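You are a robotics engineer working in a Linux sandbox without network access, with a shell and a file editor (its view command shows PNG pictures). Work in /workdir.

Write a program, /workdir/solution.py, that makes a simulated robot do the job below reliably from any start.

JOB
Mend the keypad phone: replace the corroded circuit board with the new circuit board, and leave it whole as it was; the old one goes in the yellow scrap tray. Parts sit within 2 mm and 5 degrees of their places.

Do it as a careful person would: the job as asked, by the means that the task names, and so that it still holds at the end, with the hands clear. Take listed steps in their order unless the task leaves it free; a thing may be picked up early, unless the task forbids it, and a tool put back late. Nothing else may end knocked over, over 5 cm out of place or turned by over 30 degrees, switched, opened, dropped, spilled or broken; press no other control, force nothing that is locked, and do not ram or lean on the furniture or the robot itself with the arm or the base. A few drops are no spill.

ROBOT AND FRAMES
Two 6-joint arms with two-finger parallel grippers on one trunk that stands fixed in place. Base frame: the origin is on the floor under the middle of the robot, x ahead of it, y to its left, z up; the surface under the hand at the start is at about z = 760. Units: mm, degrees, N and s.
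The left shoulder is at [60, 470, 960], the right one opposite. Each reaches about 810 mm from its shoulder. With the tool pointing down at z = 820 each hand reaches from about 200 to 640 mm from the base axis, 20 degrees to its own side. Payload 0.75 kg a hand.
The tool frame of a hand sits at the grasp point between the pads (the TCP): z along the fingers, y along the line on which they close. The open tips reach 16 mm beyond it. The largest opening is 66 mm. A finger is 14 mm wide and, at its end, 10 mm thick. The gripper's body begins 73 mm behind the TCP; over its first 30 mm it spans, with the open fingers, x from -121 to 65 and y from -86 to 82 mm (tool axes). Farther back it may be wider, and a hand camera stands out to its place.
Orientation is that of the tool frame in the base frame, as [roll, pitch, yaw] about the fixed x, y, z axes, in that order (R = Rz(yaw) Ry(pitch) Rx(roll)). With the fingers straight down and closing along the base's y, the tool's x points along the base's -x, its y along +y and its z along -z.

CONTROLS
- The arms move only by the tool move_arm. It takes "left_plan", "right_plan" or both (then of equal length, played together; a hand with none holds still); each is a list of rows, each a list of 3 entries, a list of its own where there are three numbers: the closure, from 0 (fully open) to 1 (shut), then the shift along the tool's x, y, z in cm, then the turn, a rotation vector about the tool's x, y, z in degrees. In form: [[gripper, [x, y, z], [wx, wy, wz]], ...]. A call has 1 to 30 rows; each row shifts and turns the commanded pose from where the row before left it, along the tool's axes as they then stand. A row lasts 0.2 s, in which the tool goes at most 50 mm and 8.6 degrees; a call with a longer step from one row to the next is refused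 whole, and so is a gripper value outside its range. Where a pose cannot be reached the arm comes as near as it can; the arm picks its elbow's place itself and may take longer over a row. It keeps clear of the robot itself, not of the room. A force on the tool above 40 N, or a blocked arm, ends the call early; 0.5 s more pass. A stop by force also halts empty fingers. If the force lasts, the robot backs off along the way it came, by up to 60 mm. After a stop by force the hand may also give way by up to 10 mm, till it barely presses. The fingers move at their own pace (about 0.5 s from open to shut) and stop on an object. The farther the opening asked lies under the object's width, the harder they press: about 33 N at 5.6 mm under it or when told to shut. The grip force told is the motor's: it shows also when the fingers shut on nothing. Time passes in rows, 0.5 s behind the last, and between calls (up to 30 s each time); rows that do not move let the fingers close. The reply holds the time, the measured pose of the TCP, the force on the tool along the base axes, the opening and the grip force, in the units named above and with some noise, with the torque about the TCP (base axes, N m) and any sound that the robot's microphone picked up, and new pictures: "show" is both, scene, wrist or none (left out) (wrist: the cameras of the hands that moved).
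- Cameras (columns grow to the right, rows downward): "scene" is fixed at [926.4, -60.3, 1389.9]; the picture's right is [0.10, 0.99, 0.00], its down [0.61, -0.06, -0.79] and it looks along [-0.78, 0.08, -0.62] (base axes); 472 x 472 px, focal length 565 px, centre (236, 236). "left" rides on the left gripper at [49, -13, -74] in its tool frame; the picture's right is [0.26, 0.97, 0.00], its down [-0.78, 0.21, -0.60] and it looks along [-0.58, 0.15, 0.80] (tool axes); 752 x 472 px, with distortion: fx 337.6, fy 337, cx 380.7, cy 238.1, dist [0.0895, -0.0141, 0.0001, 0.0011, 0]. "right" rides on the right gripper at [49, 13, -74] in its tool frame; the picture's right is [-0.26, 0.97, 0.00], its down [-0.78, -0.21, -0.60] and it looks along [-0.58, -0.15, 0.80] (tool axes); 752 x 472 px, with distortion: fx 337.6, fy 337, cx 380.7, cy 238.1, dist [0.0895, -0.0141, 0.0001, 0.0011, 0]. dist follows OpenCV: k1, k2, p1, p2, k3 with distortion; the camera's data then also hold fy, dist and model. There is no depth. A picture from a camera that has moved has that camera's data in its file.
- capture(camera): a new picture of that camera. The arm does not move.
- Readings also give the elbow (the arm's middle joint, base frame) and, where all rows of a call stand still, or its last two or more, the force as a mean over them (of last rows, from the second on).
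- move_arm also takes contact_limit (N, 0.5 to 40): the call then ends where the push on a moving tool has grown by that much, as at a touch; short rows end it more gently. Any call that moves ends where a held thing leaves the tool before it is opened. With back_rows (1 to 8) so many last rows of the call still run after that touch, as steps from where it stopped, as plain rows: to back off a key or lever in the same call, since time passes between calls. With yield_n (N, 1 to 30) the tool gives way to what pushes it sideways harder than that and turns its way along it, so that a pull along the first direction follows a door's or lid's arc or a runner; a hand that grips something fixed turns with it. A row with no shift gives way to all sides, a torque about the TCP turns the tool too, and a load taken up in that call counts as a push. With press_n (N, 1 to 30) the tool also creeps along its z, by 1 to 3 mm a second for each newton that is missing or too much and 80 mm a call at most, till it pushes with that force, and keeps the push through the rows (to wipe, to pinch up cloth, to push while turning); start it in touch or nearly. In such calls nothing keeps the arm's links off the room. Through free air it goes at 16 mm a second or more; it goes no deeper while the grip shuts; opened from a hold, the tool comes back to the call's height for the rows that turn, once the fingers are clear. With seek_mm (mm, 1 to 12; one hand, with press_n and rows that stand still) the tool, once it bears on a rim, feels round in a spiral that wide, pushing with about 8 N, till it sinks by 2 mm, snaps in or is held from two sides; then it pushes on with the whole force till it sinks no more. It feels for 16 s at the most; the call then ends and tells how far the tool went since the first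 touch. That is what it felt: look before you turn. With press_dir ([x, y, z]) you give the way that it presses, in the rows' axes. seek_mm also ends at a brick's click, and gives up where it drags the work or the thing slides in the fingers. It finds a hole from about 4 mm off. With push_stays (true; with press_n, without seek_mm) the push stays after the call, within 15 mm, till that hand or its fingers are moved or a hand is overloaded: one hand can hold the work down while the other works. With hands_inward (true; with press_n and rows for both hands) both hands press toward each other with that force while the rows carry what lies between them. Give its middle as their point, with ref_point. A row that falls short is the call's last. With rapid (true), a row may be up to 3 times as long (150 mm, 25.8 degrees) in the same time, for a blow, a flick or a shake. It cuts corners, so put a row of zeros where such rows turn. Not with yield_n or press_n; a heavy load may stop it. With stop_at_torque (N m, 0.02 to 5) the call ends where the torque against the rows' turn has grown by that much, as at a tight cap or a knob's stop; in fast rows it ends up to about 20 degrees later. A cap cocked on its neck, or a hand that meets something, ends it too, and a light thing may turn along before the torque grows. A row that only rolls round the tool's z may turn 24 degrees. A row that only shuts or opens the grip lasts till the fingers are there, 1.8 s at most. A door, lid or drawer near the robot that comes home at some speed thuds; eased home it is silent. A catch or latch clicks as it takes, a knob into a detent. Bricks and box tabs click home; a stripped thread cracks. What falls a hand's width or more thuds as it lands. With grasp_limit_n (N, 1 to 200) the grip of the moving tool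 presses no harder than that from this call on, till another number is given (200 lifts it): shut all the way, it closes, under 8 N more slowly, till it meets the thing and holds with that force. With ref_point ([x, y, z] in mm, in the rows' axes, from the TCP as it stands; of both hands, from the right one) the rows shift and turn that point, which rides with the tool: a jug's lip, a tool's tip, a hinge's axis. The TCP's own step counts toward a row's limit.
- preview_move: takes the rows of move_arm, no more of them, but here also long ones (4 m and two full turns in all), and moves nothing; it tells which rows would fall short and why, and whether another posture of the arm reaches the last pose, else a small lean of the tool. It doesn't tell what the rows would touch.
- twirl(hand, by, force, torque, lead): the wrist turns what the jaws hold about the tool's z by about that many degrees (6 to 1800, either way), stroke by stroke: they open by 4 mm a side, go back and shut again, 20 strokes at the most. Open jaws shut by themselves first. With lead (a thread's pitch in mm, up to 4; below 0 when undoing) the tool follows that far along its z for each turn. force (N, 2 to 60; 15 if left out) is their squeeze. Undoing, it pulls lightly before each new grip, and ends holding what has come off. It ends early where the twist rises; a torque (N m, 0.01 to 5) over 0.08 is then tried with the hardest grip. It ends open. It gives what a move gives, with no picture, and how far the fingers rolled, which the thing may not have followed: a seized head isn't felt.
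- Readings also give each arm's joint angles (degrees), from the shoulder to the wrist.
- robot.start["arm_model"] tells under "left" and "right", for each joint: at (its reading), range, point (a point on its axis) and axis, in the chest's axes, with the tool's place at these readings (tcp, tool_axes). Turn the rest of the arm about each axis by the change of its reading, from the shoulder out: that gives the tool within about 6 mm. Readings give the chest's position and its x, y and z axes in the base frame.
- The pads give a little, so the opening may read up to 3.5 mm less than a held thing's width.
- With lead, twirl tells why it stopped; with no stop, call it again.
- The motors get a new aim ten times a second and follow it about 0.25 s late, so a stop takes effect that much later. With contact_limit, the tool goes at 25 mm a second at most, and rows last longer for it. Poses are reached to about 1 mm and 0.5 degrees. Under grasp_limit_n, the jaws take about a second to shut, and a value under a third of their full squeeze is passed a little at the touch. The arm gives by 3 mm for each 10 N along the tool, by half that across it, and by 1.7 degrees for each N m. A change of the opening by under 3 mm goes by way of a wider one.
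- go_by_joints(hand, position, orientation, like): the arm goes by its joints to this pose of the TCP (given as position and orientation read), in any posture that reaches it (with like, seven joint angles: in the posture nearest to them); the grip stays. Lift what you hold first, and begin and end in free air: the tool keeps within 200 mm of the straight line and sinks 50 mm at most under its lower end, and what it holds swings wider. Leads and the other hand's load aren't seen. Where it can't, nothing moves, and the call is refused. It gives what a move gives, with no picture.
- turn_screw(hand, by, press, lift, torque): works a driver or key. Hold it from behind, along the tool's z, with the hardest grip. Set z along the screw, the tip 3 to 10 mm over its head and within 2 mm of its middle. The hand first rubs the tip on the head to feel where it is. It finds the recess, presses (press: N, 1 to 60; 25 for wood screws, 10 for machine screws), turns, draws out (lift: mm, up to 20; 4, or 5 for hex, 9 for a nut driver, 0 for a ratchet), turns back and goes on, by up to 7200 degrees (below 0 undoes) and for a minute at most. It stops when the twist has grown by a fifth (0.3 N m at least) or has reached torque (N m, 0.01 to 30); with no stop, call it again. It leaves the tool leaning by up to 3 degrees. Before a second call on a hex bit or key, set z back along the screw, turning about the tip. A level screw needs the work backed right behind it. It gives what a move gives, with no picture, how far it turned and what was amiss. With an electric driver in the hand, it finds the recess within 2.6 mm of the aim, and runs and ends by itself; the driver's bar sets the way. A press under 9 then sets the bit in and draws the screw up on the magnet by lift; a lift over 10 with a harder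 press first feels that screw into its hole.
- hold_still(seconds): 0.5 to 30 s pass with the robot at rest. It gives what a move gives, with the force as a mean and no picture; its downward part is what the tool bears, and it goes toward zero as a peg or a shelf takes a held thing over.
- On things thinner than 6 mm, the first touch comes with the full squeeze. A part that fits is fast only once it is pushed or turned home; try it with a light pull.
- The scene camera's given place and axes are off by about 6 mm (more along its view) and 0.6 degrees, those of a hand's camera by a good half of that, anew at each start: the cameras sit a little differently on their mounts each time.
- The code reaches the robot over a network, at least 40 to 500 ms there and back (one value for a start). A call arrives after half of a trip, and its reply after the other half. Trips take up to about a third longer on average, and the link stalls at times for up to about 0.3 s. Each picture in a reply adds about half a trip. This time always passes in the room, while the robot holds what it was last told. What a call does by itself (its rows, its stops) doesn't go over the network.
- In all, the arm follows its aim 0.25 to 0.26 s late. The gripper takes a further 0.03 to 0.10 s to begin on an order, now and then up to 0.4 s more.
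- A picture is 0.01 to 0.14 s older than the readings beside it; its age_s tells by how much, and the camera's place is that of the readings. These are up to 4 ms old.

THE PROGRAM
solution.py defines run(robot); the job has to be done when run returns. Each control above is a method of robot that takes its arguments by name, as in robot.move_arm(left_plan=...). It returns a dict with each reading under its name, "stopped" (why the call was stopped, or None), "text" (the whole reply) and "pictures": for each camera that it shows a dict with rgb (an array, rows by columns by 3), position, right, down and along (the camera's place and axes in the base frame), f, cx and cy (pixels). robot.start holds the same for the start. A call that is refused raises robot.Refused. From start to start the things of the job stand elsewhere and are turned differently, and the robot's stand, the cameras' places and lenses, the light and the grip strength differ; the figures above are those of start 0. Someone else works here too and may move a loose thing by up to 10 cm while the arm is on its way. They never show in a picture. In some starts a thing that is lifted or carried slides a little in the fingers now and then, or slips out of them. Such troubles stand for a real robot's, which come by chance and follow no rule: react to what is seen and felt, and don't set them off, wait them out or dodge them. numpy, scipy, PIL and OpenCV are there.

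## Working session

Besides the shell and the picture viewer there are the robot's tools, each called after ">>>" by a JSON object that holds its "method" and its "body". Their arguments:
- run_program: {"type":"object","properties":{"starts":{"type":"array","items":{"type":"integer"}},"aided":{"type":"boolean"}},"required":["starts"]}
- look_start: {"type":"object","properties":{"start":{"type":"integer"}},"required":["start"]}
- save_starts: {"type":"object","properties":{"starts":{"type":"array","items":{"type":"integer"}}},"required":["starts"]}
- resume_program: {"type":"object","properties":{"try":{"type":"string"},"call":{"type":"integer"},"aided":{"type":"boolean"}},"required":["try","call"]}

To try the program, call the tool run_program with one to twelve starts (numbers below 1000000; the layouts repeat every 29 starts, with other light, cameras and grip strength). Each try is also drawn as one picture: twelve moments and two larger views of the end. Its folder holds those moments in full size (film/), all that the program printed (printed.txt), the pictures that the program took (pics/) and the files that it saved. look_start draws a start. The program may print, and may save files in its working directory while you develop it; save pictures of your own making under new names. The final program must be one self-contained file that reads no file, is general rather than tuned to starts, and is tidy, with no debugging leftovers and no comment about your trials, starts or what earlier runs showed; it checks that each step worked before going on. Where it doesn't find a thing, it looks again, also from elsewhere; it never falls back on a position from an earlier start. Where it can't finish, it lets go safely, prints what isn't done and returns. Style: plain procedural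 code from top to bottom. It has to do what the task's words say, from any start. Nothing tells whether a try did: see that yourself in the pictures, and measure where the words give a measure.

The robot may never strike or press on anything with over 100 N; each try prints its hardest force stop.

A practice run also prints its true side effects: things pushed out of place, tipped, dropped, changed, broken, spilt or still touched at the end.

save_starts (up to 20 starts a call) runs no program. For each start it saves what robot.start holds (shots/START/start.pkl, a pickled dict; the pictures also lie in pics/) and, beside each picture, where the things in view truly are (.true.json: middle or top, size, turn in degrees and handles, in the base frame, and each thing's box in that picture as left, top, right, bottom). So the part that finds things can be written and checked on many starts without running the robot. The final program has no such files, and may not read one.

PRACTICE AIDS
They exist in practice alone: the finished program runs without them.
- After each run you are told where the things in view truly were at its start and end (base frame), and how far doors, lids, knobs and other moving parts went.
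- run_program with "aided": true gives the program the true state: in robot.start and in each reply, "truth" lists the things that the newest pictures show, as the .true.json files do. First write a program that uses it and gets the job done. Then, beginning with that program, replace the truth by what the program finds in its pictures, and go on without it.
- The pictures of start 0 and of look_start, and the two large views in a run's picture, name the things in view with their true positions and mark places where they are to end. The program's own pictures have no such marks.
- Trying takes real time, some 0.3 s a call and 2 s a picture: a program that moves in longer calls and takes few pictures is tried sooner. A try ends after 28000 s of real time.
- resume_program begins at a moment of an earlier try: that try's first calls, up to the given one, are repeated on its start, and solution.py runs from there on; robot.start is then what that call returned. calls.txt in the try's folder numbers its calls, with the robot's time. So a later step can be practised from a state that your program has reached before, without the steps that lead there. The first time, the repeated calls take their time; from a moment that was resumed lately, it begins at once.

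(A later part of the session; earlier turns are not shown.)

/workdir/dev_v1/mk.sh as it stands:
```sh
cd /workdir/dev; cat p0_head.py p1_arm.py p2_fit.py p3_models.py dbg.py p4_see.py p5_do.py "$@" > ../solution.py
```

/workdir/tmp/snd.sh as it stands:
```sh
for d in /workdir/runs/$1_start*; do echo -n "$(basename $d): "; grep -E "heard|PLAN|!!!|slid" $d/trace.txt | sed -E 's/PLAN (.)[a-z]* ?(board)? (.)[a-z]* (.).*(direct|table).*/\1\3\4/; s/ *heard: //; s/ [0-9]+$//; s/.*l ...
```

>>> {"method": "run_program", "body": {"starts": [73,74,75,76,77,78,79,80,81,82,83,84]}}

```text
start 73: the program ran to its end; ended at 649 s after 204 calls; force stops 0; side effects: none; picture: runs/039_start73/film.png
truly, at the start (base frame, mm): new circuit board middle [485.0, 156.0, 765.0], turned -84.0 degrees; inner frame middle [400.0, 50.0, 792.0], turned -90.0 degrees; blue back cover middle [400.0, 50.0, 798.0], turned -90.0 degrees; yellow scrap tray top [400.0, -115.0, 764.0], turned -90.0 degrees; yellow scrap tray middle [400.0, -115.0, 771.0], turned -90.0 degrees; keypad phone holder middle [400.0, 50.0, 774.0], turned -90.0 degrees; board rest middle [389.0, 184.0, 765.0], turned -79.0 degrees; spare battery middle [615.0, -75.0, 763.0], turned -90.0 degrees; spare battery middle [615.0, -140.0, 763.0], turned -90.0 degrees; phone with a flat battery middle [600.0, -210.0, 764.0], turned 90.0 degrees; spare battery middle [615.0, -10.0, 763.0], turned -90.0 degrees; charging cable middle [441.0, -363.0, 763.0]
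truly, at the end (base frame, mm): inner frame middle [400.0, 50.0, 792.0], turned -90.0 degrees; blue back cover middle [400.0, 50.0, 798.0], turned -90.0 degrees; corroded circuit board middle [400.0, -113.0, 767.0], turned -89.0 degrees; yellow scrap tray top [400.0, -115.0, 764.0], turned -90.0 degrees; charging cable middle [441.0, -363.0, 763.0]; board rest middle [390.0, 184.0, 765.0], turned -79.0 degrees; charging plug middle [473.0, -280.0, 763.0], turned -90.0 degrees; yellow scrap tray middle [400.0, -115.0, 771.0], turned -90.0 degrees; keypad phone holder middle [400.0, 50.0, 774.0], turned -90.0 degrees; bench charger middle [540.0, -510.0, 777.0], turned -90.0 degrees; phone with a flat battery middle [600.0, -210.0, 764.0], turned 90.0 degrees
truly, parts that move: short tweezers leg turns from 0 (shut) to 3 (open) degrees: -0 at the start, -0 to -0 on the way, -0 at the end
the new board has slipped
the new board has slipped
the frame is not where it was
the left hand was stopped: stopped in row 9 (left hand): the held thing left the tool; the commanded pose is now the measured one
The phone is mended and the old board is in the tray.

start 74: the program ran to its end; ended at 594 s after 166 calls; force stops 0; side effects: none; picture: runs/039_start74/film.png
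truly, at the start (base frame, mm): new circuit board middle [436.0, 197.0, 770.0], turned 12.0 degrees; inner frame middle [450.0, 50.0, 792.0], turned -90.0 degrees; blue back cover middle [450.0, 50.0, 798.0], turned -90.0 degrees; yellow scrap tray top [450.0, -115.0, 764.0], turned -90.0 degrees; yellow scrap tray middle [450.0, -115.0, 771.0], turned -90.0 degrees; keypad phone holder middle [450.0, 50.0, 774.0], turned -90.0 degrees; board rest middle [492.0, 196.0, 765.0], turned -66.0 degrees; charging plug middle [523.0, -280.0, 763.0], turned -90.0 degrees; charging cable middle [491.0, -363.0, 763.0]; spare battery middle [665.0, -75.0, 763.0], turned -90.0 degrees; spare battery middle [665.0, -140.0, 763.0], turned -90.0 degrees; spare battery middle [665.0, -10.0, 763.0], turned -90.0 degrees; phone with a flat battery middle [650.0, -210.0, 764.0], turned 90.0 degrees
truly, at the end (base frame, mm): inner frame middle [450.0, 49.0, 792.0], turned -90.0 degrees; blue back cover middle [450.0, 49.0, 798.0], turned -90.0 degrees; corroded circuit board middle [450.0, -115.0, 767.0], turned -90.0 degrees; yellow scrap tray top [450.0, -115.0, 764.0], turned -90.0 degrees; charging cable middle [491.0, -363.0, 763.0]; charging plug middle [523.0, -280.0, 763.0], turned -90.0 degrees; board rest middle [492.0, 196.0, 765.0], turned -66.0 degrees; yellow scrap tray middle [450.0, -115.0, 771.0], turned -90.0 degrees; keypad phone holder middle [450.0, 49.0, 774.0], turned -90.0 degrees; bench charger middle [590.0, -510.0, 777.0], turned -90.0 degrees
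the left hand was stopped: stopped in row 5 (left hand): the held thing left the tool; the commanded pose is now the measured one
The phone is mended and the old board is in the tray.

start 75: the program ran to its end; ended at 612 s after 183 calls; force stops 0; side effects: none; picture: runs/039_start75/film.png
truly, at the start (base frame, mm): new circuit board middle [426.0, 156.0, 768.0], turned -83.0 degrees; inner frame middle [450.0, -50.0, 792.0], turned -90.0 degrees; blue back cover middle [450.0, -50.0, 798.0], turned -90.0 degrees; yellow scrap tray top [450.0, -215.0, 764.0], turned -90.0 degrees; keypad phone holder middle [450.0, -50.0, 774.0], turned -90.0 degrees; board rest middle [505.0, 123.0, 765.0], turned -97.0 degrees; yellow scrap tray middle [450.0, -215.0, 771.0], turned -90.0 degrees; spare battery middle [665.0, -110.0, 763.0], turned -90.0 degrees
truly, at the end (base frame, mm): new circuit board middle [450.0, -51.0, 789.0], turned -90.0 degrees; inner frame middle [450.0, -51.0, 792.0], turned -90.0 degrees; blue back cover middle [450.0, -51.0, 798.0], turned -90.0 degrees; corroded circuit board middle [450.0, -216.0, 767.0], turned -91.0 degrees; yellow scrap tray top [449.0, -219.0, 764.0], turned -90.0 degrees; yellow scrap tray middle [449.0, -219.0, 771.0], turned -90.0 degrees; charging plug middle [523.0, -380.0, 763.0], turned -90.0 degrees; charging cable middle [491.0, -463.0, 763.0]; board rest middle [505.0, 123.0, 765.0], turned -97.0 degrees; keypad phone holder middle [450.0, -51.0, 774.0], turned -90.0 degrees; phone with a flat battery middle [650.0, -310.0, 764.0], turned 90.0 degrees
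truly, parts that move: warming plate key slides from 0 (shut) to 2 (open) mm: -0 at the start, -0 to -0 on the way, -0 at the end
the right hand was stopped: stopped in row 9 (right hand): the held thing left the tool; the commanded pose is now the measured one
The phone is mended and the old board is in the tray.

start 76: the program ran to its end; ended at 567 s after 167 calls; force stops 0; side effects: none; picture: runs/039_start76/film.png
truly, at the start (base frame, mm): new circuit board middle [413.0, 207.0, 769.0], turned 85.0 degrees; inner frame middle [350.0, 50.0, 792.0], turned -90.0 degrees; blue back cover middle [350.0, 50.0, 798.0], turned -90.0 degrees; yellow scrap tray top [350.0, -115.0, 764.0], turned -90.0 degrees; board rest middle [370.0, 245.0, 765.0], turned -107.0 degrees; yellow scrap tray middle [350.0, -115.0, 771.0], turned -90.0 degrees; keypad phone holder middle [350.0, 50.0, 774.0], turned -90.0 degrees; charging plug middle [423.0, -280.0, 763.0], turned -90.0 degrees; spare battery middle [565.0, -75.0, 763.0], turned -90.0 degrees; spare battery middle [565.0, -140.0, 763.0], turned -90.0 degrees; phone with a flat battery middle [550.0, -210.0, 764.0], turned 90.0 degrees; spare battery middle [565.0, -10.0, 763.0], turned -90.0 degrees; charging cable middle [391.0, -363.0, 763.0]; finger cot box middle [690.0, 394.0, 778.0], turned -61.0 degrees
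truly, at the end (base frame, mm): inner frame middle [350.0, 49.0, 792.0], turned -90.0 degrees; blue back cover middle [350.0, 49.0, 798.0], turned -90.0 degrees; corroded circuit board middle [353.0, -115.0, 767.0], turned -90.0 degrees; yellow scrap tray top [350.0, -115.0, 764.0], turned -90.0 degrees; board rest middle [370.0, 245.0, 765.0], turned -107.0 degrees; charging cable middle [391.0, -363.0, 763.0]; charging plug middle [423.0, -280.0, 763.0], turned -90.0 degrees; yellow scrap tray middle [350.0, -115.0, 771.0], turned -90.0 degrees; bench charger middle [490.0, -510.0, 777.0], turned -90.0 degrees; phone with a flat battery middle [550.0, -210.0, 764.0], turned 90.0 degrees; keypad phone holder middle [350.0, 49.0, 774.0], turned -90.0 degrees; warming plate key middle [610.0, -440.0, 788.0], slid to -0.0 (shut 0.0, open 2.0); spare battery middle [565.0, -140.0, 763.0], turned -90.0 degrees; screen warming plate middle [680.0, -370.0, 797.0], turned -90.0 degrees; spare battery middle [565.0, -75.0, 763.0], turned -90.0 degrees
truly, parts that move: warming plate key slides from 0 (shut) to 2 (open) mm: -0 at the start, -0 to -0 on the way, -0 at the end; short tweezers leg turns from 0 (shut) to 3 (open) degrees: -0 at the start, -0 to -0 on the way, -0 at the end
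The phone is mended and the old board is in the tray.

start 77: the program ran to its end; ended at 665 s after 203 calls; force stops 0; side effects: none; picture: runs/039_start77/film.png
truly, at the start (base frame, mm): new circuit board middle [524.0, 162.0, 768.0], turned -73.0 degrees; inner frame middle [450.0, 50.0, 792.0], turned -90.0 degrees; blue back cover middle [450.0, 50.0, 798.0], turned -90.0 degrees; yellow scrap tray top [450.0, -115.0, 764.0], turned -90.0 degrees; yellow scrap tray middle [450.0, -115.0, 771.0], turned -90.0 degrees; keypad phone holder middle [450.0, 50.0, 774.0], turned -90.0 degrees; board rest middle [430.0, 183.0, 765.0], turned -103.0 degrees; charging plug middle [523.0, -280.0, 763.0], turned -90.0 degrees
truly, at the end (base frame, mm): inner frame middle [450.0, 49.0, 792.0], turned -90.0 degrees; blue back cover middle [450.0, 49.0, 798.0], turned -90.0 degrees; corroded circuit board middle [450.0, -115.0, 767.0], turned -90.0 degrees; yellow scrap tray top [450.0, -113.0, 764.0], turned -90.0 degrees; board rest middle [430.0, 183.0, 765.0], turned -103.0 degrees; charging cable middle [491.0, -363.0, 763.0]; charging plug middle [523.0, -280.0, 763.0], turned -90.0 degrees; yellow scrap tray middle [450.0, -113.0, 771.0], turned -90.0 degrees; keypad phone holder middle [450.0, 49.0, 774.0], turned -90.0 degrees; bench charger middle [590.0, -510.0, 777.0], turned -90.0 degrees
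the left hand was stopped: stopped in row 18 (left hand): the held thing left the tool; the commanded pose is now the measured one
the new board has slipped
the left hand was stopped: stopped in row 7 (left hand): the held thing left the tool; the commanded pose is now the measured one
The phone is mended and the old board is in the tray.

start 78: the program ran to its end; ended at 664 s after 191 calls; force stops 0; side effects: none; picture: runs/039_start78/film.png
truly, at the start (base frame, mm): new circuit board middle [462.0, 180.0, 769.0], turned 19.0 degrees; inner frame middle [450.0, -50.0, 792.0], turned -90.0 degrees; blue back cover middle [450.0, -50.0, 798.0], turned -90.0 degrees; yellow scrap tray top [450.0, -215.0, 764.0], turned -90.0 degrees; board rest middle [525.0, 133.0, 765.0], turned -99.0 degrees; keypad phone holder middle [450.0, -50.0, 774.0], turned -90.0 degrees; yellow scrap tray middle [450.0, -215.0, 771.0], turned -90.0 degrees; charging plug middle [523.0, -380.0, 763.0], turned -90.0 degrees
truly, at the end (base frame, mm): new circuit board middle [450.0, -50.0, 789.0], turned -90.0 degrees; inner frame middle [450.0, -50.0, 792.0], turned -90.0 degrees; blue back cover middle [450.0, -50.0, 798.0], turned -90.0 degrees; corroded circuit board middle [450.0, -215.0, 766.0], turned -91.0 degrees; yellow scrap tray top [450.0, -215.0, 764.0], turned -89.0 degrees; yellow scrap tray middle [450.0, -215.0, 771.0], turned -89.0 degrees; charging cable middle [491.0, -463.0, 763.0]; charging plug middle [523.0, -380.0, 763.0], turned -90.0 degrees; board rest middle [525.0, 133.0, 765.0], turned -99.0 degrees; keypad phone holder middle [450.0, -50.0, 774.0], turned -90.0 degrees
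truly, parts that move: warming plate key slides from 0 (shut) to 2 (open) mm: -0 at the start, -0 to -0 on the way, -0 at the end
the right hand was stopped: stopped in row 8 (right hand): the held thing left the tool; the commanded pose is now the measured one
The phone is mended and the old board is in the tray.

start 79: the program ran to its end; ended at 561 s after 177 calls; force stops 0; side effects: none; picture: runs/039_start79/film.png
truly, at the start (base frame, mm): new circuit board middle [397.0, 169.0, 765.0], turned -161.0 degrees; inner frame middle [450.0, -50.0, 792.0], turned -90.0 degrees; blue back cover middle [450.0, -50.0, 798.0], turned -90.0 degrees; yellow scrap tray top [450.0, -215.0, 764.0], turned -90.0 degrees; board rest middle [450.0, 95.0, 765.0], turned -90.0 degrees; keypad phone holder middle [450.0, -50.0, 774.0], turned -90.0 degrees; yellow scrap tray middle [450.0, -215.0, 771.0], turned -90.0 degrees
truly, at the end (base frame, mm): new circuit board middle [450.0, -50.0, 789.0], turned -90.0 degrees; inner frame middle [450.0, -50.0, 792.0], turned -90.0 degrees; blue back cover middle [450.0, -50.0, 798.0], turned -90.0 degrees; corroded circuit board middle [448.0, -214.0, 767.0], turned -90.0 degrees; yellow scrap tray top [449.0, -219.0, 764.0], turned -90.0 degrees; yellow scrap tray middle [449.0, -219.0, 771.0], turned -90.0 degrees; charging cable middle [491.0, -463.0, 763.0]; charging plug middle [523.0, -380.0, 763.0], turned -90.0 degrees; board rest middle [450.0, 95.0, 765.0], turned -90.0 degrees; keypad phone holder middle [450.0, -50.0, 774.0], turned -90.0 degrees; phone with a flat battery middle [650.0, -310.0, 764.0], turned 90.0 degrees
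truly, parts that move: warming plate key slides from 0 (shut) to 2 (open) mm: -0 at the start, -0 to -0 on the way, -0 at the end
The phone is mended and the old board is in the tray.

start 80: the program ran to its end; ended at 706 s after 197 calls; force stops 0; side effects: none; picture: runs/039_start80/film.png
truly, at the start (base frame, mm): new circuit board middle [453.0, 107.0, 771.0], turned -142.0 degrees; inner frame middle [450.0, -50.0, 792.0], turned -90.0 degrees; blue back cover middle [450.0, -50.0, 798.0], turned -90.0 degrees; yellow scrap tray top [450.0, -215.0, 764.0], turned -90.0 degrees; board rest middle [481.0, 134.0, 765.0], turned -89.0 degrees; keypad phone holder middle [450.0, -50.0, 774.0], turned -90.0 degrees; yellow scrap tray middle [450.0, -215.0, 771.0], turned -90.0 degrees; charging plug middle [523.0, -380.0, 763.0], turned -90.0 degrees; charging cable middle [491.0, -463.0, 763.0]; phone with a flat battery middle [650.0, -310.0, 764.0], turned 90.0 degrees; spare battery middle [665.0, -240.0, 763.0], turned -90.0 degrees; spare battery middle [665.0, -175.0, 763.0], turned -90.0 degrees; spare battery middle [665.0, -110.0, 763.0], turned -90.0 degrees
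truly, at the end (base frame, mm): new circuit board middle [450.0, -50.0, 789.0], turned -90.0 degrees; inner frame middle [450.0, -50.0, 792.0], turned -89.0 degrees; blue back cover middle [450.0, -50.0, 798.0], turned -90.0 degrees; corroded circuit board middle [452.0, -214.0, 767.0], turned -90.0 degrees; yellow scrap tray top [450.0, -215.0, 764.0], turned -90.0 degrees; yellow scrap tray middle [450.0, -215.0, 771.0], turned -90.0 degrees; charging plug middle [523.0, -380.0, 763.0], turned -90.0 degrees; charging cable middle [491.0, -463.0, 763.0]; board rest middle [481.0, 134.0, 765.0], turned -89.0 degrees; keypad phone holder middle [450.0, -50.0, 774.0], turned -90.0 degrees; phone with a flat battery middle [650.0, -310.0, 764.0], turned 90.0 degrees
truly, parts that move: warming plate key slides from 0 (shut) to 2 (open) mm: -0 at the start, -0 to -0 on the way, -0 at the end
the right hand was stopped: stopped in row 4 (right hand): the held thing left the tool; the commanded pose is now the measured one
the right hand was stopped: stopped in row 9 (right hand): the held thing left the tool; the commanded pose is now the measured one
The phone is mended and the old board is in the tray.

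start 81: the program ran to its end; ended at 724 s after 214 calls; force stops 0; side effects: none; picture: runs/039_start81/film.png
truly, at the start (base frame, mm): new circuit board middle [451.0, 209.0, 763.0], turned 109.0 degrees; inner frame middle [450.0, -50.0, 792.0], turned -90.0 degrees; blue back cover middle [450.0, -50.0, 798.0], turned -90.0 degrees; yellow scrap tray top [450.0, -215.0, 764.0], turned -90.0 degrees; board rest middle [450.0, 95.0, 765.0], turned -90.0 degrees; keypad phone holder middle [450.0, -50.0, 774.0], turned -90.0 degrees; yellow scrap tray middle [450.0, -215.0, 771.0], turned -90.0 degrees; charging plug middle [523.0, -380.0, 763.0], turned -90.0 degrees; spare battery middle [665.0, -110.0, 763.0], turned -90.0 degrees; spare battery middle [665.0, -175.0, 763.0], turned -90.0 degrees; charging cable middle [491.0, -463.0, 763.0]; spare battery middle [665.0, -240.0, 763.0], turned -90.0 degrees; phone with a flat battery middle [650.0, -310.0, 764.0], turned 90.0 degrees
truly, at the end (base frame, mm): new circuit board middle [450.0, -51.0, 789.0], turned -90.0 degrees; inner frame middle [450.0, -51.0, 792.0], turned -90.0 degrees; blue back cover middle [450.0, -51.0, 798.0], turned -90.0 degrees; corroded circuit board middle [450.0, -213.0, 767.0], turned -92.0 degrees; yellow scrap tray top [450.0, -211.0, 764.0], turned -91.0 degrees; yellow scrap tray middle [450.0, -211.0, 771.0], turned -91.0 degrees; charging plug middle [523.0, -380.0, 763.0], turned -90.0 degrees; charging cable middle [491.0, -463.0, 763.0]; board rest middle [450.0, 95.0, 765.0], turned -90.0 degrees; keypad phone holder middle [450.0, -51.0, 774.0], turned -90.0 degrees; phone with a flat battery middle [650.0, -310.0, 764.0],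 turned 90.0 degrees
truly, parts that move: warming plate key slides from 0 (shut) to 2 (open) mm: -0 at the start, -0 to -0 on the way, -0 at the end
the right hand was stopped: stopped in row 22 (right hand): the held thing left the tool; the commanded pose is now the measured one
the right hand was stopped: stopped in row 9 (right hand): the held thing left the tool; the commanded pose is now the measured one
the right hand was stopped: stopped in row 8 (right hand): the held thing left the tool; the commanded pose is now the measured one
the right hand was stopped: stopped in row 8 (right hand): the held thing left the tool; the commanded pose is now the measured one
The phone is mended and the old board is in the tray.

start 82: the program ran to its end; ended at 699 s after 190 calls; force stops 0; side effects: none; picture: runs/039_start82/film.png
truly, at the start (base frame, mm): new circuit board middle [442.0, 239.0, 765.0], turned 90.0 degrees; inner frame middle [350.0, 50.0, 792.0], turned -90.0 degrees; blue back cover middle [350.0, 50.0, 798.0], turned -90.0 degrees; yellow scrap tray top [350.0, -115.0, 764.0], turned -90.0 degrees; yellow scrap tray middle [350.0, -115.0, 771.0], turned -90.0 degrees; keypad phone holder middle [350.0, 50.0, 774.0], turned -90.0 degrees; charging plug middle [423.0, -280.0, 763.0], turned -90.0 degrees; spare battery middle [565.0, -140.0, 763.0], turned -90.0 degrees; spare battery middle [565.0, -75.0, 763.0], turned -90.0 degrees; phone with a flat battery middle [550.0, -210.0, 764.0], turned 90.0 degrees; spare battery middle [565.0, -10.0, 763.0], turned -90.0 degrees; charging cable middle [391.0, -363.0, 763.0]; board rest middle [432.0, 190.0, 765.0], turned -104.0 degrees
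truly, at the end (base frame, mm): inner frame middle [350.0, 49.0, 792.0], turned -90.0 degrees; blue back cover middle [350.0, 49.0, 798.0], turned -90.0 degrees; corroded circuit board middle [349.0, -118.0, 766.0], turned -89.0 degrees; yellow scrap tray top [350.0, -119.0, 764.0], turned -89.0 degrees; charging cable middle [391.0, -363.0, 763.0]; charging plug middle [423.0, -280.0, 763.0], turned -90.0 degrees; board rest middle [432.0, 191.0, 765.0], turned -104.0 degrees; yellow scrap tray middle [350.0, -119.0, 771.0], turned -89.0 degrees; bench charger middle [490.0, -510.0, 777.0], turned -90.0 degrees; keypad phone holder middle [350.0, 49.0, 774.0], turned -90.0 degrees; phone with a flat battery middle [550.0, -210.0, 764.0], turned 90.0 degrees; warming plate key middle [610.0, -440.0, 788.0], slid to -0.0 (shut 0.0, open 2.0); spare battery middle [565.0, -140.0, 763.0], turned -90.0 degrees; screen warming plate middle [680.0, -370.0, 797.0], turned -90.0 degrees; spare battery middle [565.0, -75.0, 763.0], turned -90.0 degrees
truly, parts that move: warming plate key slides from 0 (shut) to 2 (open) mm: -0 at the start, -0 to -0 on the way, -0 at the end
the tray is not where it was
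the old board has slipped
the new board is not where it was
The phone is mended and the old board is in the tray.

start 83: the program ran to its end; ended at 576 s after 172 calls; force stops 0; side effects: none; picture: runs/039_start83/film.png
truly, at the start (base frame, mm): new circuit board middle [385.0, 235.0, 769.0], turned 27.0 degrees; inner frame middle [400.0, 50.0, 792.0], turned -90.0 degrees; blue back cover middle [400.0, 50.0, 798.0], turned -90.0 degrees; yellow scrap tray top [400.0, -115.0, 764.0], turned -90.0 degrees; yellow scrap tray middle [400.0, -115.0, 771.0], turned -90.0 degrees; keypad phone holder middle [400.0, 50.0, 774.0], turned -90.0 degrees; charging plug middle [473.0, -280.0, 763.0], turned -90.0 degrees; charging cable middle [441.0, -363.0, 763.0]; phone with a flat battery middle [600.0, -210.0, 764.0], turned 90.0 degrees; spare battery middle [615.0, -140.0, 763.0], turned -90.0 degrees; board rest middle [447.0, 185.0, 765.0], turned -119.0 degrees; spare battery middle [615.0, -75.0, 763.0], turned -90.0 degrees; spare battery middle [615.0, -10.0, 763.0], turned -90.0 degrees
truly, at the end (base frame, mm): inner frame middle [400.0, 50.0, 792.0], turned -90.0 degrees; blue back cover middle [400.0, 50.0, 798.0], turned -90.0 degrees; corroded circuit board middle [400.0, -114.0, 767.0], turned -90.0 degrees; yellow scrap tray top [400.0, -115.0, 764.0], turned -90.0 degrees; charging cable middle [441.0, -363.0, 763.0]; charging plug middle [473.0, -280.0, 763.0], turned -90.0 degrees; board rest middle [447.0, 185.0, 765.0], turned -119.0 degrees; yellow scrap tray middle [400.0, -115.0, 771.0], turned -90.0 degrees; keypad phone holder middle [400.0, 50.0, 774.0], turned -90.0 degrees; bench charger middle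 [540.0, -510.0, 777.0], turned -90.0 degrees; phone with a flat battery middle [600.0, -210.0, 764.0], turned 90.0 degrees; warming plate key middle [660.0, -440.0, 788.0], slid to -0.0 (shut 0.0, open 2.0)
truly, parts that move: warming plate key slides from 0 (shut) to 2 (open) mm: -0 at the start, -0 to -0 on the way, -0 at the end
The phone is mended and the old board is in the tray.

start 84: the program ran to its end; ended at 545 s after 164 calls; force stops 0; side effects: none; picture: runs/039_start84/film.png
truly, at the start (base frame, mm): new circuit board middle [435.0, 167.0, 765.0], turned -146.0 degrees; inner frame middle [350.0, 0.0, 792.0], turned -90.0 degrees; blue back cover middle [350.0, 0.0, 798.0], turned -90.0 degrees; yellow scrap tray top [350.0, -165.0, 764.0], turned -90.0 degrees; yellow scrap tray middle [350.0, -165.0, 771.0], turned -90.0 degrees; charging plug middle [423.0, -330.0, 763.0], turned -90.0 degrees; board rest middle [350.0, 145.0, 765.0], turned -90.0 degrees; keypad phone holder middle [350.0, 0.0, 774.0], turned -90.0 degrees; phone with a flat battery middle [550.0, -260.0, 764.0], turned 90.0 degrees; spare battery middle [565.0, -190.0, 763.0], turned -90.0 degrees; spare battery middle [565.0, -125.0, 763.0], turned -90.0 degrees; charging cable middle [391.0, -413.0, 763.0]; spare battery middle [565.0, -60.0, 763.0], turned -90.0 degrees; screen warming plate middle [680.0, -420.0, 797.0], turned -90.0 degrees
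truly, at the end (base frame, mm): inner frame middle [350.0, 1.0, 792.0], turned -90.0 degrees; blue back cover middle [350.0, 1.0, 798.0], turned -90.0 degrees; corroded circuit board middle [352.0, -163.0, 767.0], turned -90.0 degrees; yellow scrap tray top [350.0, -165.0, 764.0], turned -90.0 degrees; charging cable middle [391.0, -413.0, 763.0]; charging plug middle [423.0, -330.0, 763.0], turned -90.0 degrees; yellow scrap tray middle [350.0, -165.0, 771.0], turned -90.0 degrees; board rest middle [350.0, 145.0, 765.0], turned -90.0 degrees; phone with a flat battery middle [550.0, -260.0, 764.0], turned 90.0 degrees; bench charger middle [490.0, -560.0, 777.0], turned -90.0 degrees; spare battery middle [565.0, -190.0, 763.0], turned -90.0 degrees; keypad phone holder middle [350.0, 1.0, 774.0], turned -90.0 degrees; warming plate key middle [610.0, -490.0, 788.0], slid to -0.0 (shut 0.0, open 2.0); spare battery middle [565.0, -125.0, 763.0], turned -90.0 degrees
truly, parts that move: warming plate key slides from 0 (shut) to 2 (open) mm: -0 at the start, -0 to -0 on the way, -0 at the end; short tweezers leg turns from 0 (shut) to 3 (open) degrees: -0 at the start, -0 to -0 on the way, -0 at the end
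the new board is not where it was
The phone is mended and the old board is in the tray.
```

```bash
cd /workdir; ls dev; wc -l dev/*.py solution.py; cat dev/mk.sh; sh tmp/snd.sh 039 2>&1 | cut -c1-400 | head -80
```

```text
base.py
dbg.py
e1.py
e10.py
e11.py
e12.py
e13.py
e14.py
e2.py
e3.py
e4.py
e5.py
e6.py
e7.py
e8.py
e9.py
geo.py
kin.py
mk.sh
models.py
mont.py
off.py
p0_head.py
p1_arm.py
p2_fit.py
p3_models.py
p4_see.py
p5_do.py
vis0.py
x1.py
x2.py
    33 dev/base.py
    25 dev/dbg.py
    28 dev/e1.py
    25 dev/e10.py
    26 dev/e11.py
    17 dev/e12.py
    31 dev/e13.py
    38 dev/e14.py
    22 dev/e2.py
    22 dev/e3.py
    19 dev/e4.py
    46 dev/e5.py
    19 dev/e6.py
    44 dev/e7.py
    26 dev/e8.py
    36 dev/e9.py
    44 dev/geo.py
    18 dev/kin.py
    38 dev/models.py
    14 dev/mont.py
    37 dev/off.py
    69 dev/p0_head.py
   181 dev/p1_arm.py
   230 dev/p2_fit.py
    49 dev/p3_models.py
   321 dev/p4_see.py
   542 dev/p5_do.py
   160 dev/vis0.py
    56 dev/x1.py
    37 dev/x2.py
  1417 solution.py
  3670 total
cd /workdir/dev; cat p0_head.py p1_arm.py p2_fit.py p3_models.py dbg.py p4_see.py p5_do.py > ../solution.py
039_start73: cal pop bal fal pop otl otr nsl [the new board has slipped] [the new board has slipped] nsl fsl [the frame is not where it was] fsl snap bsl SLIP bsl csl snap OK 0.3 [0.2 0.2 0.7 0.8]
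039_start74: cal pop bal SLIP fal pop otl otr nsl nsl fsl snap bsl csl snap OK 0.3 [0.2 0.2 0.5 0.5]
039_start75: car pop bar far pop otr nsl nsr fsr snap bsr SLIP bsr csr snap OK 1.2 [ 1.1  1.2 -0.7 -0.9]
039_start76: cal pop bal pop fal snap pop otr nsl fsl snap bsl csl snap OK 0.3 [0.3 0.3 1.1 1.2]
039_start77: cal pop SLIP bal fal pop otl otr nsl [the new board has slipped] nsl fsl snap bsl SLIP bsl csl snap OK 0.2 [0.5 0.3 0.5 0.7]
039_start78: car pop bar far pop otr nsl nsr fsr snap bsr SLIP bsr csr snap OK 0.2 [0.4 0.2 0.2 0.4]
039_start79: car pop bar far pop otr nsl nsr fsr snap bsr csr snap OK 0.1 [ 0.1  0.  -0.1  0.1]
039_start80: car pop pop bar snap far SLIP far pop otr nsl nsr fsr snap bsr csr SLIP csr snap OK 0.3 [0.4 0.2 0.4 0.5]
039_start81: car pop bar SLIP far pop otr SLIP otr nsl nsr fsr SLIP fsr snap bsr SLIP bsr csr snap OK 0.1 [ 0.3  0.2 -0.2 -0.1]
039_start82: cal pop bal pop fal otr [the tray is not where it was] [the old board has slipped] otr nsl [the new board is not where it was] nsl fsl snap bsl csl snap OK 0.3 [0.2 0.4 1.3 1.1]
039_start83: cal pop bal fal pop otl otr nsl fsl snap bsl csl snap OK 0.4 [0.5 0.4 1.3 1.4]
039_start84: cal pop bal fal pop otr nsl [the new board is not where it was] nsl fsl snap bsl csl snap OK 0.3 [0.3 0.2 1.  1. ]
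```

```bash
cd /workdir; cat dev/p0_head.py dev/p1_arm.py
```

```text
from itertools import product

import cv2
import numpy as np
from numpy.linalg import inv, norm
from scipy.ndimage import gaussian_filter1d, maximum_filter, maximum_filter1d
from scipy.spatial import ConvexHull

TABLE = 760.0
TIP = 17.9
OPEN = 66.0
FINGER = 10.0


class Trouble(Exception):
    """A step did not work."""


# ---------------------------------------------------------------- poses (4 x 4, mm and degrees)

def pose(x=0.0, y=0.0, z=0.0, rx=0.0, ry=0.0, rz=0.0):
    m = np.eye(4)
    m[:3, :3] = cv2.Rodrigues(np.radians([rx, ry, rz]))[0]
    m[:3, 3] = x, y, z
    return m


def unpose(m):
    r = m[:3, :3]
    axis = np.array([r[2, 1] - r[1, 2], r[0, 2] - r[2, 0], r[1, 0] - r[0, 1]]) / 2
    cos = (np.trace(r) - 1) / 2
    if cos < -0.9:
        return np.r_[m[:3, 3], np.degrees(cv2.Rodrigues(np.ascontiguousarray(r))[0].ravel())]
    return np.r_[m[:3, 3], axis * np.degrees(np.arctan2(norm(axis), cos)) / max(norm(axis), 1e-12)]


def apply(m, points):
    return np.asarray(points, float) @ m[:3, :3].T + m[:3, 3]


def heading(m):
    return np.degrees(np.arctan2(m[1, 0], m[0, 0]))


def slope(m):
    return np.degrees(np.arccos(np.clip(m[2, 2], -1, 1)))


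def wrap(angle):
    return (angle + 180) % 360 - 180


def shifted(m, x=0.0, y=0.0, z=0.0):
    return pose(x, y, z) @ m


def level(m, z):
    return pose(m[0, 3], m[1, 3], z, rz=heading(m))


def apart(a, b):
    return norm(a[:2, 3] - b[:2, 3])


def between(a, b, share):
    return a @ pose(*(unpose(inv(a) @ b) * share))


DOWN = pose(ry=180)


# ---------------------------------------------------------------- arms

JOINTS = [0, 1, 3, 4, 5, 6]
WRIST = 165
MOUNT = {'left': pose(48.55, -12.86, -73.33, -31.16, -24.01, 72.44),
         'right': pose(48.55, 12.86, -73.33, -25.66, -33.36, 100.8)}
SAG = np.array([0, -0.75, 0.1, 0, -0.15, 0])
FRICTION = np.array([0.12, 1.2, 0.33, 0.15, 0.28, 0.15])
FINE_LEAD = np.array([0.1, 0.7, 0.3, 0.0, 0.1, 0.5])


def make_arm(robot, hand, sounds):
    start, model = robot.start, robot.start['arm_model'][hand]
    chest = pose(*start['chest position'])
    chest[:3, :3] = np.array(start['chest axes']).T
    tool = pose(*model['tcp'])
    tool[:3, :3] = model['tool_axes']
    u, _, vt = np.linalg.svd(tool[:3, :3].T)
    tool[:3, :3] = u @ vt
    axes = np.array(model['axis'])[JOINTS] @ chest[:3, :3].T
    q = np.array(start[hand + '_joint angles'])[JOINTS]
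    return dict(robot=robot, hand=hand, side=1 if hand == 'left' else -1, reading=start,
                axes=axes / norm(axes, axis=1)[:, None], points=apply(chest, np.array(model['point'])[JOINTS]),
                at=np.array(model['at'])[JOINTS], range=np.array(model['range'])[JOINTS], tool=chest @ tool,
                q=q, aim=q.copy(), offset=np.zeros(6), grip=0.0, mount=MOUNT[hand], holds=None, held=None,
                sounds=sounds, has_bearings=False)


def forward(arm, q):
    """The tool's pose at these joint angles, and its change per degree of each joint."""
    m, axes, points = np.eye(4), [], []
    for axis, point, angle in zip(arm['axes'], arm['points'], q - arm['at']):
        axes.append(m[:3, :3] @ axis)
        points.append(apply(m, point))
        turn = pose(0, 0, 0, *(axis * angle))
        turn[:3, 3] = point - turn[:3, :3] @ point
        m = m @ turn
    m = m @ arm['tool']
    return m, np.c_[np.radians(np.cross(axes, m[:3, 3] - np.array(points))), axes].T


def inverse(arm, goal, q=None, least_bend=12.0):
    """Joint angles for a pose, or None if it is out of reach."""
    q = np.array([50.0, 30, 80, 0, 70, 0]) if q is None else q.copy()
    for _ in range(60):
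        m, jac = forward(arm, q)
        error = np.r_[goal[:3, 3] - m[:3, 3], m[:3, :3] @ unpose(inv(m) @ goal)[3:]]
        if norm(error) < 0.005:
            q[5] = wrap(q[5])
            inside = (q > arm['range'][:, 0] + 3).all() and (q < arm['range'][:, 1] - 3).all()
            return q if inside and q[2] > least_bend else None
        step = np.linalg.solve(jac.T @ jac + 1e-4 * np.eye(6), jac.T @ error)
        q += step * min(1, 15 / np.abs(step[:5]).max())
        q[2] = max(q[2], 3)
    return None


def tool(arm):
    """Best estimate of where the tool truly is."""
    return forward(arm, arm['q'] + arm['offset'])[0]


def opening(arm):
    return arm['reading'][arm['hand'] + '_opening']


def force(arm):
    reading, hand = arm['reading'], arm['hand']
    return np.array(reading.get(hand + '_mean force', reading[hand + '_ft_force']))


def take_reading(arm, reading):
    arm['reading'] = reading
    arm['sounds'].append(reading.get('heard', ''))
    arm['q'] = np.array(reading[arm['hand'] + '_joint angles'])[JOINTS]
    return reading


def send(arm, aims, show=False, **options):
    """Send joint aims as rows of tool steps."""
    rows, last = [], forward(arm, arm['aim'])[0]
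    for aim in aims:
        goal = forward(arm, aim)[0]
        step = unpose(inv(last) @ goal)
        count = int(max(norm(step[:3]) / 48, norm(step[3:]) / 8.3)) + 1
        for k in range(count):
            step = unpose(inv(last) @ goal) / (count - k)
            rows.append([arm['grip'], (step[:3] / 10).tolist(), step[3:].tolist()])
            last = last @ pose(*step)
    arm['aim'] = aims[-1].copy()
    for k in range(0, len(rows), 30):
        picture = 'wrist' if show and k + 30 >= len(rows) else 'none'
        plan = {arm['hand'] + '_plan': rows[k:k + 30]}
        reading = take_reading(arm, arm['robot'].move_arm(show=picture, **plan, **options))
        if reading['stopped']:
            arm['aim'] = arm['q'] + SAG
            break
    return reading


def dead_band(arm, q):
    """Half the play that friction gives each joint; the shoulder's grows with the reach."""
    reach = norm(forward(arm, q)[0][:2, 3] - arm['points'][0, :2])
    return FRICTION * [1, 0.25 + reach / 690, 1, 1, 1, 1]


def move(arm, *goals, pace=30.0, show=False, free=True, **options):
    """Go through the goals in straight lines, leading each joint by its dead band; then centre the aims."""
    last, path = tool(arm), [arm['q'] + arm['offset']]
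    for goal in goals:
        begin, end = path[-1], inverse(arm, goal)
        if end is None:
            raise Trouble('the %s hand cannot reach %s' % (arm['hand'], goal[:3, 3].round()))
        turn = max(norm(unpose(inv(last) @ goal)[3:]), abs(end[5] - begin[5] - end[0] + begin[0]))
        count = int(max(norm(goal[:3, 3] - last[:3, 3]) / pace, turn / min(7.0, pace / 3))) + 1
        leans = [pose(rz=-heading(m)) @ m for m in (last, goal)]
        for share in np.arange(1, count + 1) / count:
            q = begin + share * (end - begin)
            via = pose(rz=heading(forward(arm, q)[0])) @ between(*leans, share)
            via[:3, 3] = last[:3, 3] + share * (goal[:3, 3] - last[:3, 3])
            straight = inverse(arm, via, q)
            path.append(q if straight is None else straight)
        last = goal
    path = np.array(path) - arm['offset']
    sweep = np.ptp(path, axis=0) * norm(forward(arm, path[-1])[1], axis=0)
    lead = FINE_LEAD + (1 - FINE_LEAD) * ((sweep - 1.5) / 2.5).clip(0, 1)
    way, aims = np.zeros(6), []
    for k in range(1, len(path)):
        ahead = path[min(k + 2, len(path) - 1)] - path[k - 1]
        way = np.where(np.abs(ahead) > 0.06, np.sign(ahead), way)
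        aims.append(path[k] + SAG + lead * way * dead_band(arm, path[k]))
    reading = send(arm, aims + aims[-1:] * 2 + [path[-1] + SAG], show, **options)
    if reading['stopped'] and 'contact_limit' not in options:
        raise Trouble('the %s hand was stopped: %s' % (arm['hand'], reading['stopped']))
    if free and not reading['stopped']:
        far = norm(tool(arm)[:3, 3] - last[:3, 3]) > 3.5
        arm['aim'] -= (path[-1] - arm['q']) * (0.7 if far else 0.3)
    return reading


def set_grip(arm, gap, show=False):
    arm['grip'] = float(np.clip(1 - gap / OPEN, 0, 1))
    return send(arm, [arm['aim']] * 3, show)


def touch_down(arm, goal, push):
    """Go straight down onto something that is expected at the goal, and on again after a stop in the air."""
    for _ in range(3):
        move(arm, shifted(goal, z=-16), pace=2.5, free=False, contact_limit=push)
        if force(arm)[2] > 2.5 or tool(arm)[2, 3] < goal[2, 3] - 1:
            return


def reach(arm, goal):
    """Distance from the shoulder to the wrist."""
    return norm(apply(goal, [0, 0, -200]) - arm['points'][1])


def can_work(arm, goal):
    if not 250 < reach(arm, goal) < 590 or reach(arm, shifted(goal, z=45)) > 592:
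        return False
    q = inverse(arm, goal, least_bend=28)
    return q is not None and abs(q[5]) < WRIST


def pulled_in(arm, goal):
    """The pose, moved level toward the shoulder as far as the arm needs it."""
    inward = (arm['points'][1, :2] - goal[:2, 3]) / norm(arm['points'][1, :2] - goal[:2, 3])
    for _ in range(150):
        if reach(arm, goal) < 592:
            break
        goal = shifted(goal, *(4 * inward))
    return goal


def travel(arm, goal, height, show=False):
    """Go up to a height over the table, across, and down to the goal."""
    over = [pulled_in(arm, shifted(m, z=TABLE + height - m[2, 3])) for m in (tool(arm), goal) if m[2, 3] < TABLE + height - 3]
    move(arm, *over, goal, show=show)
```

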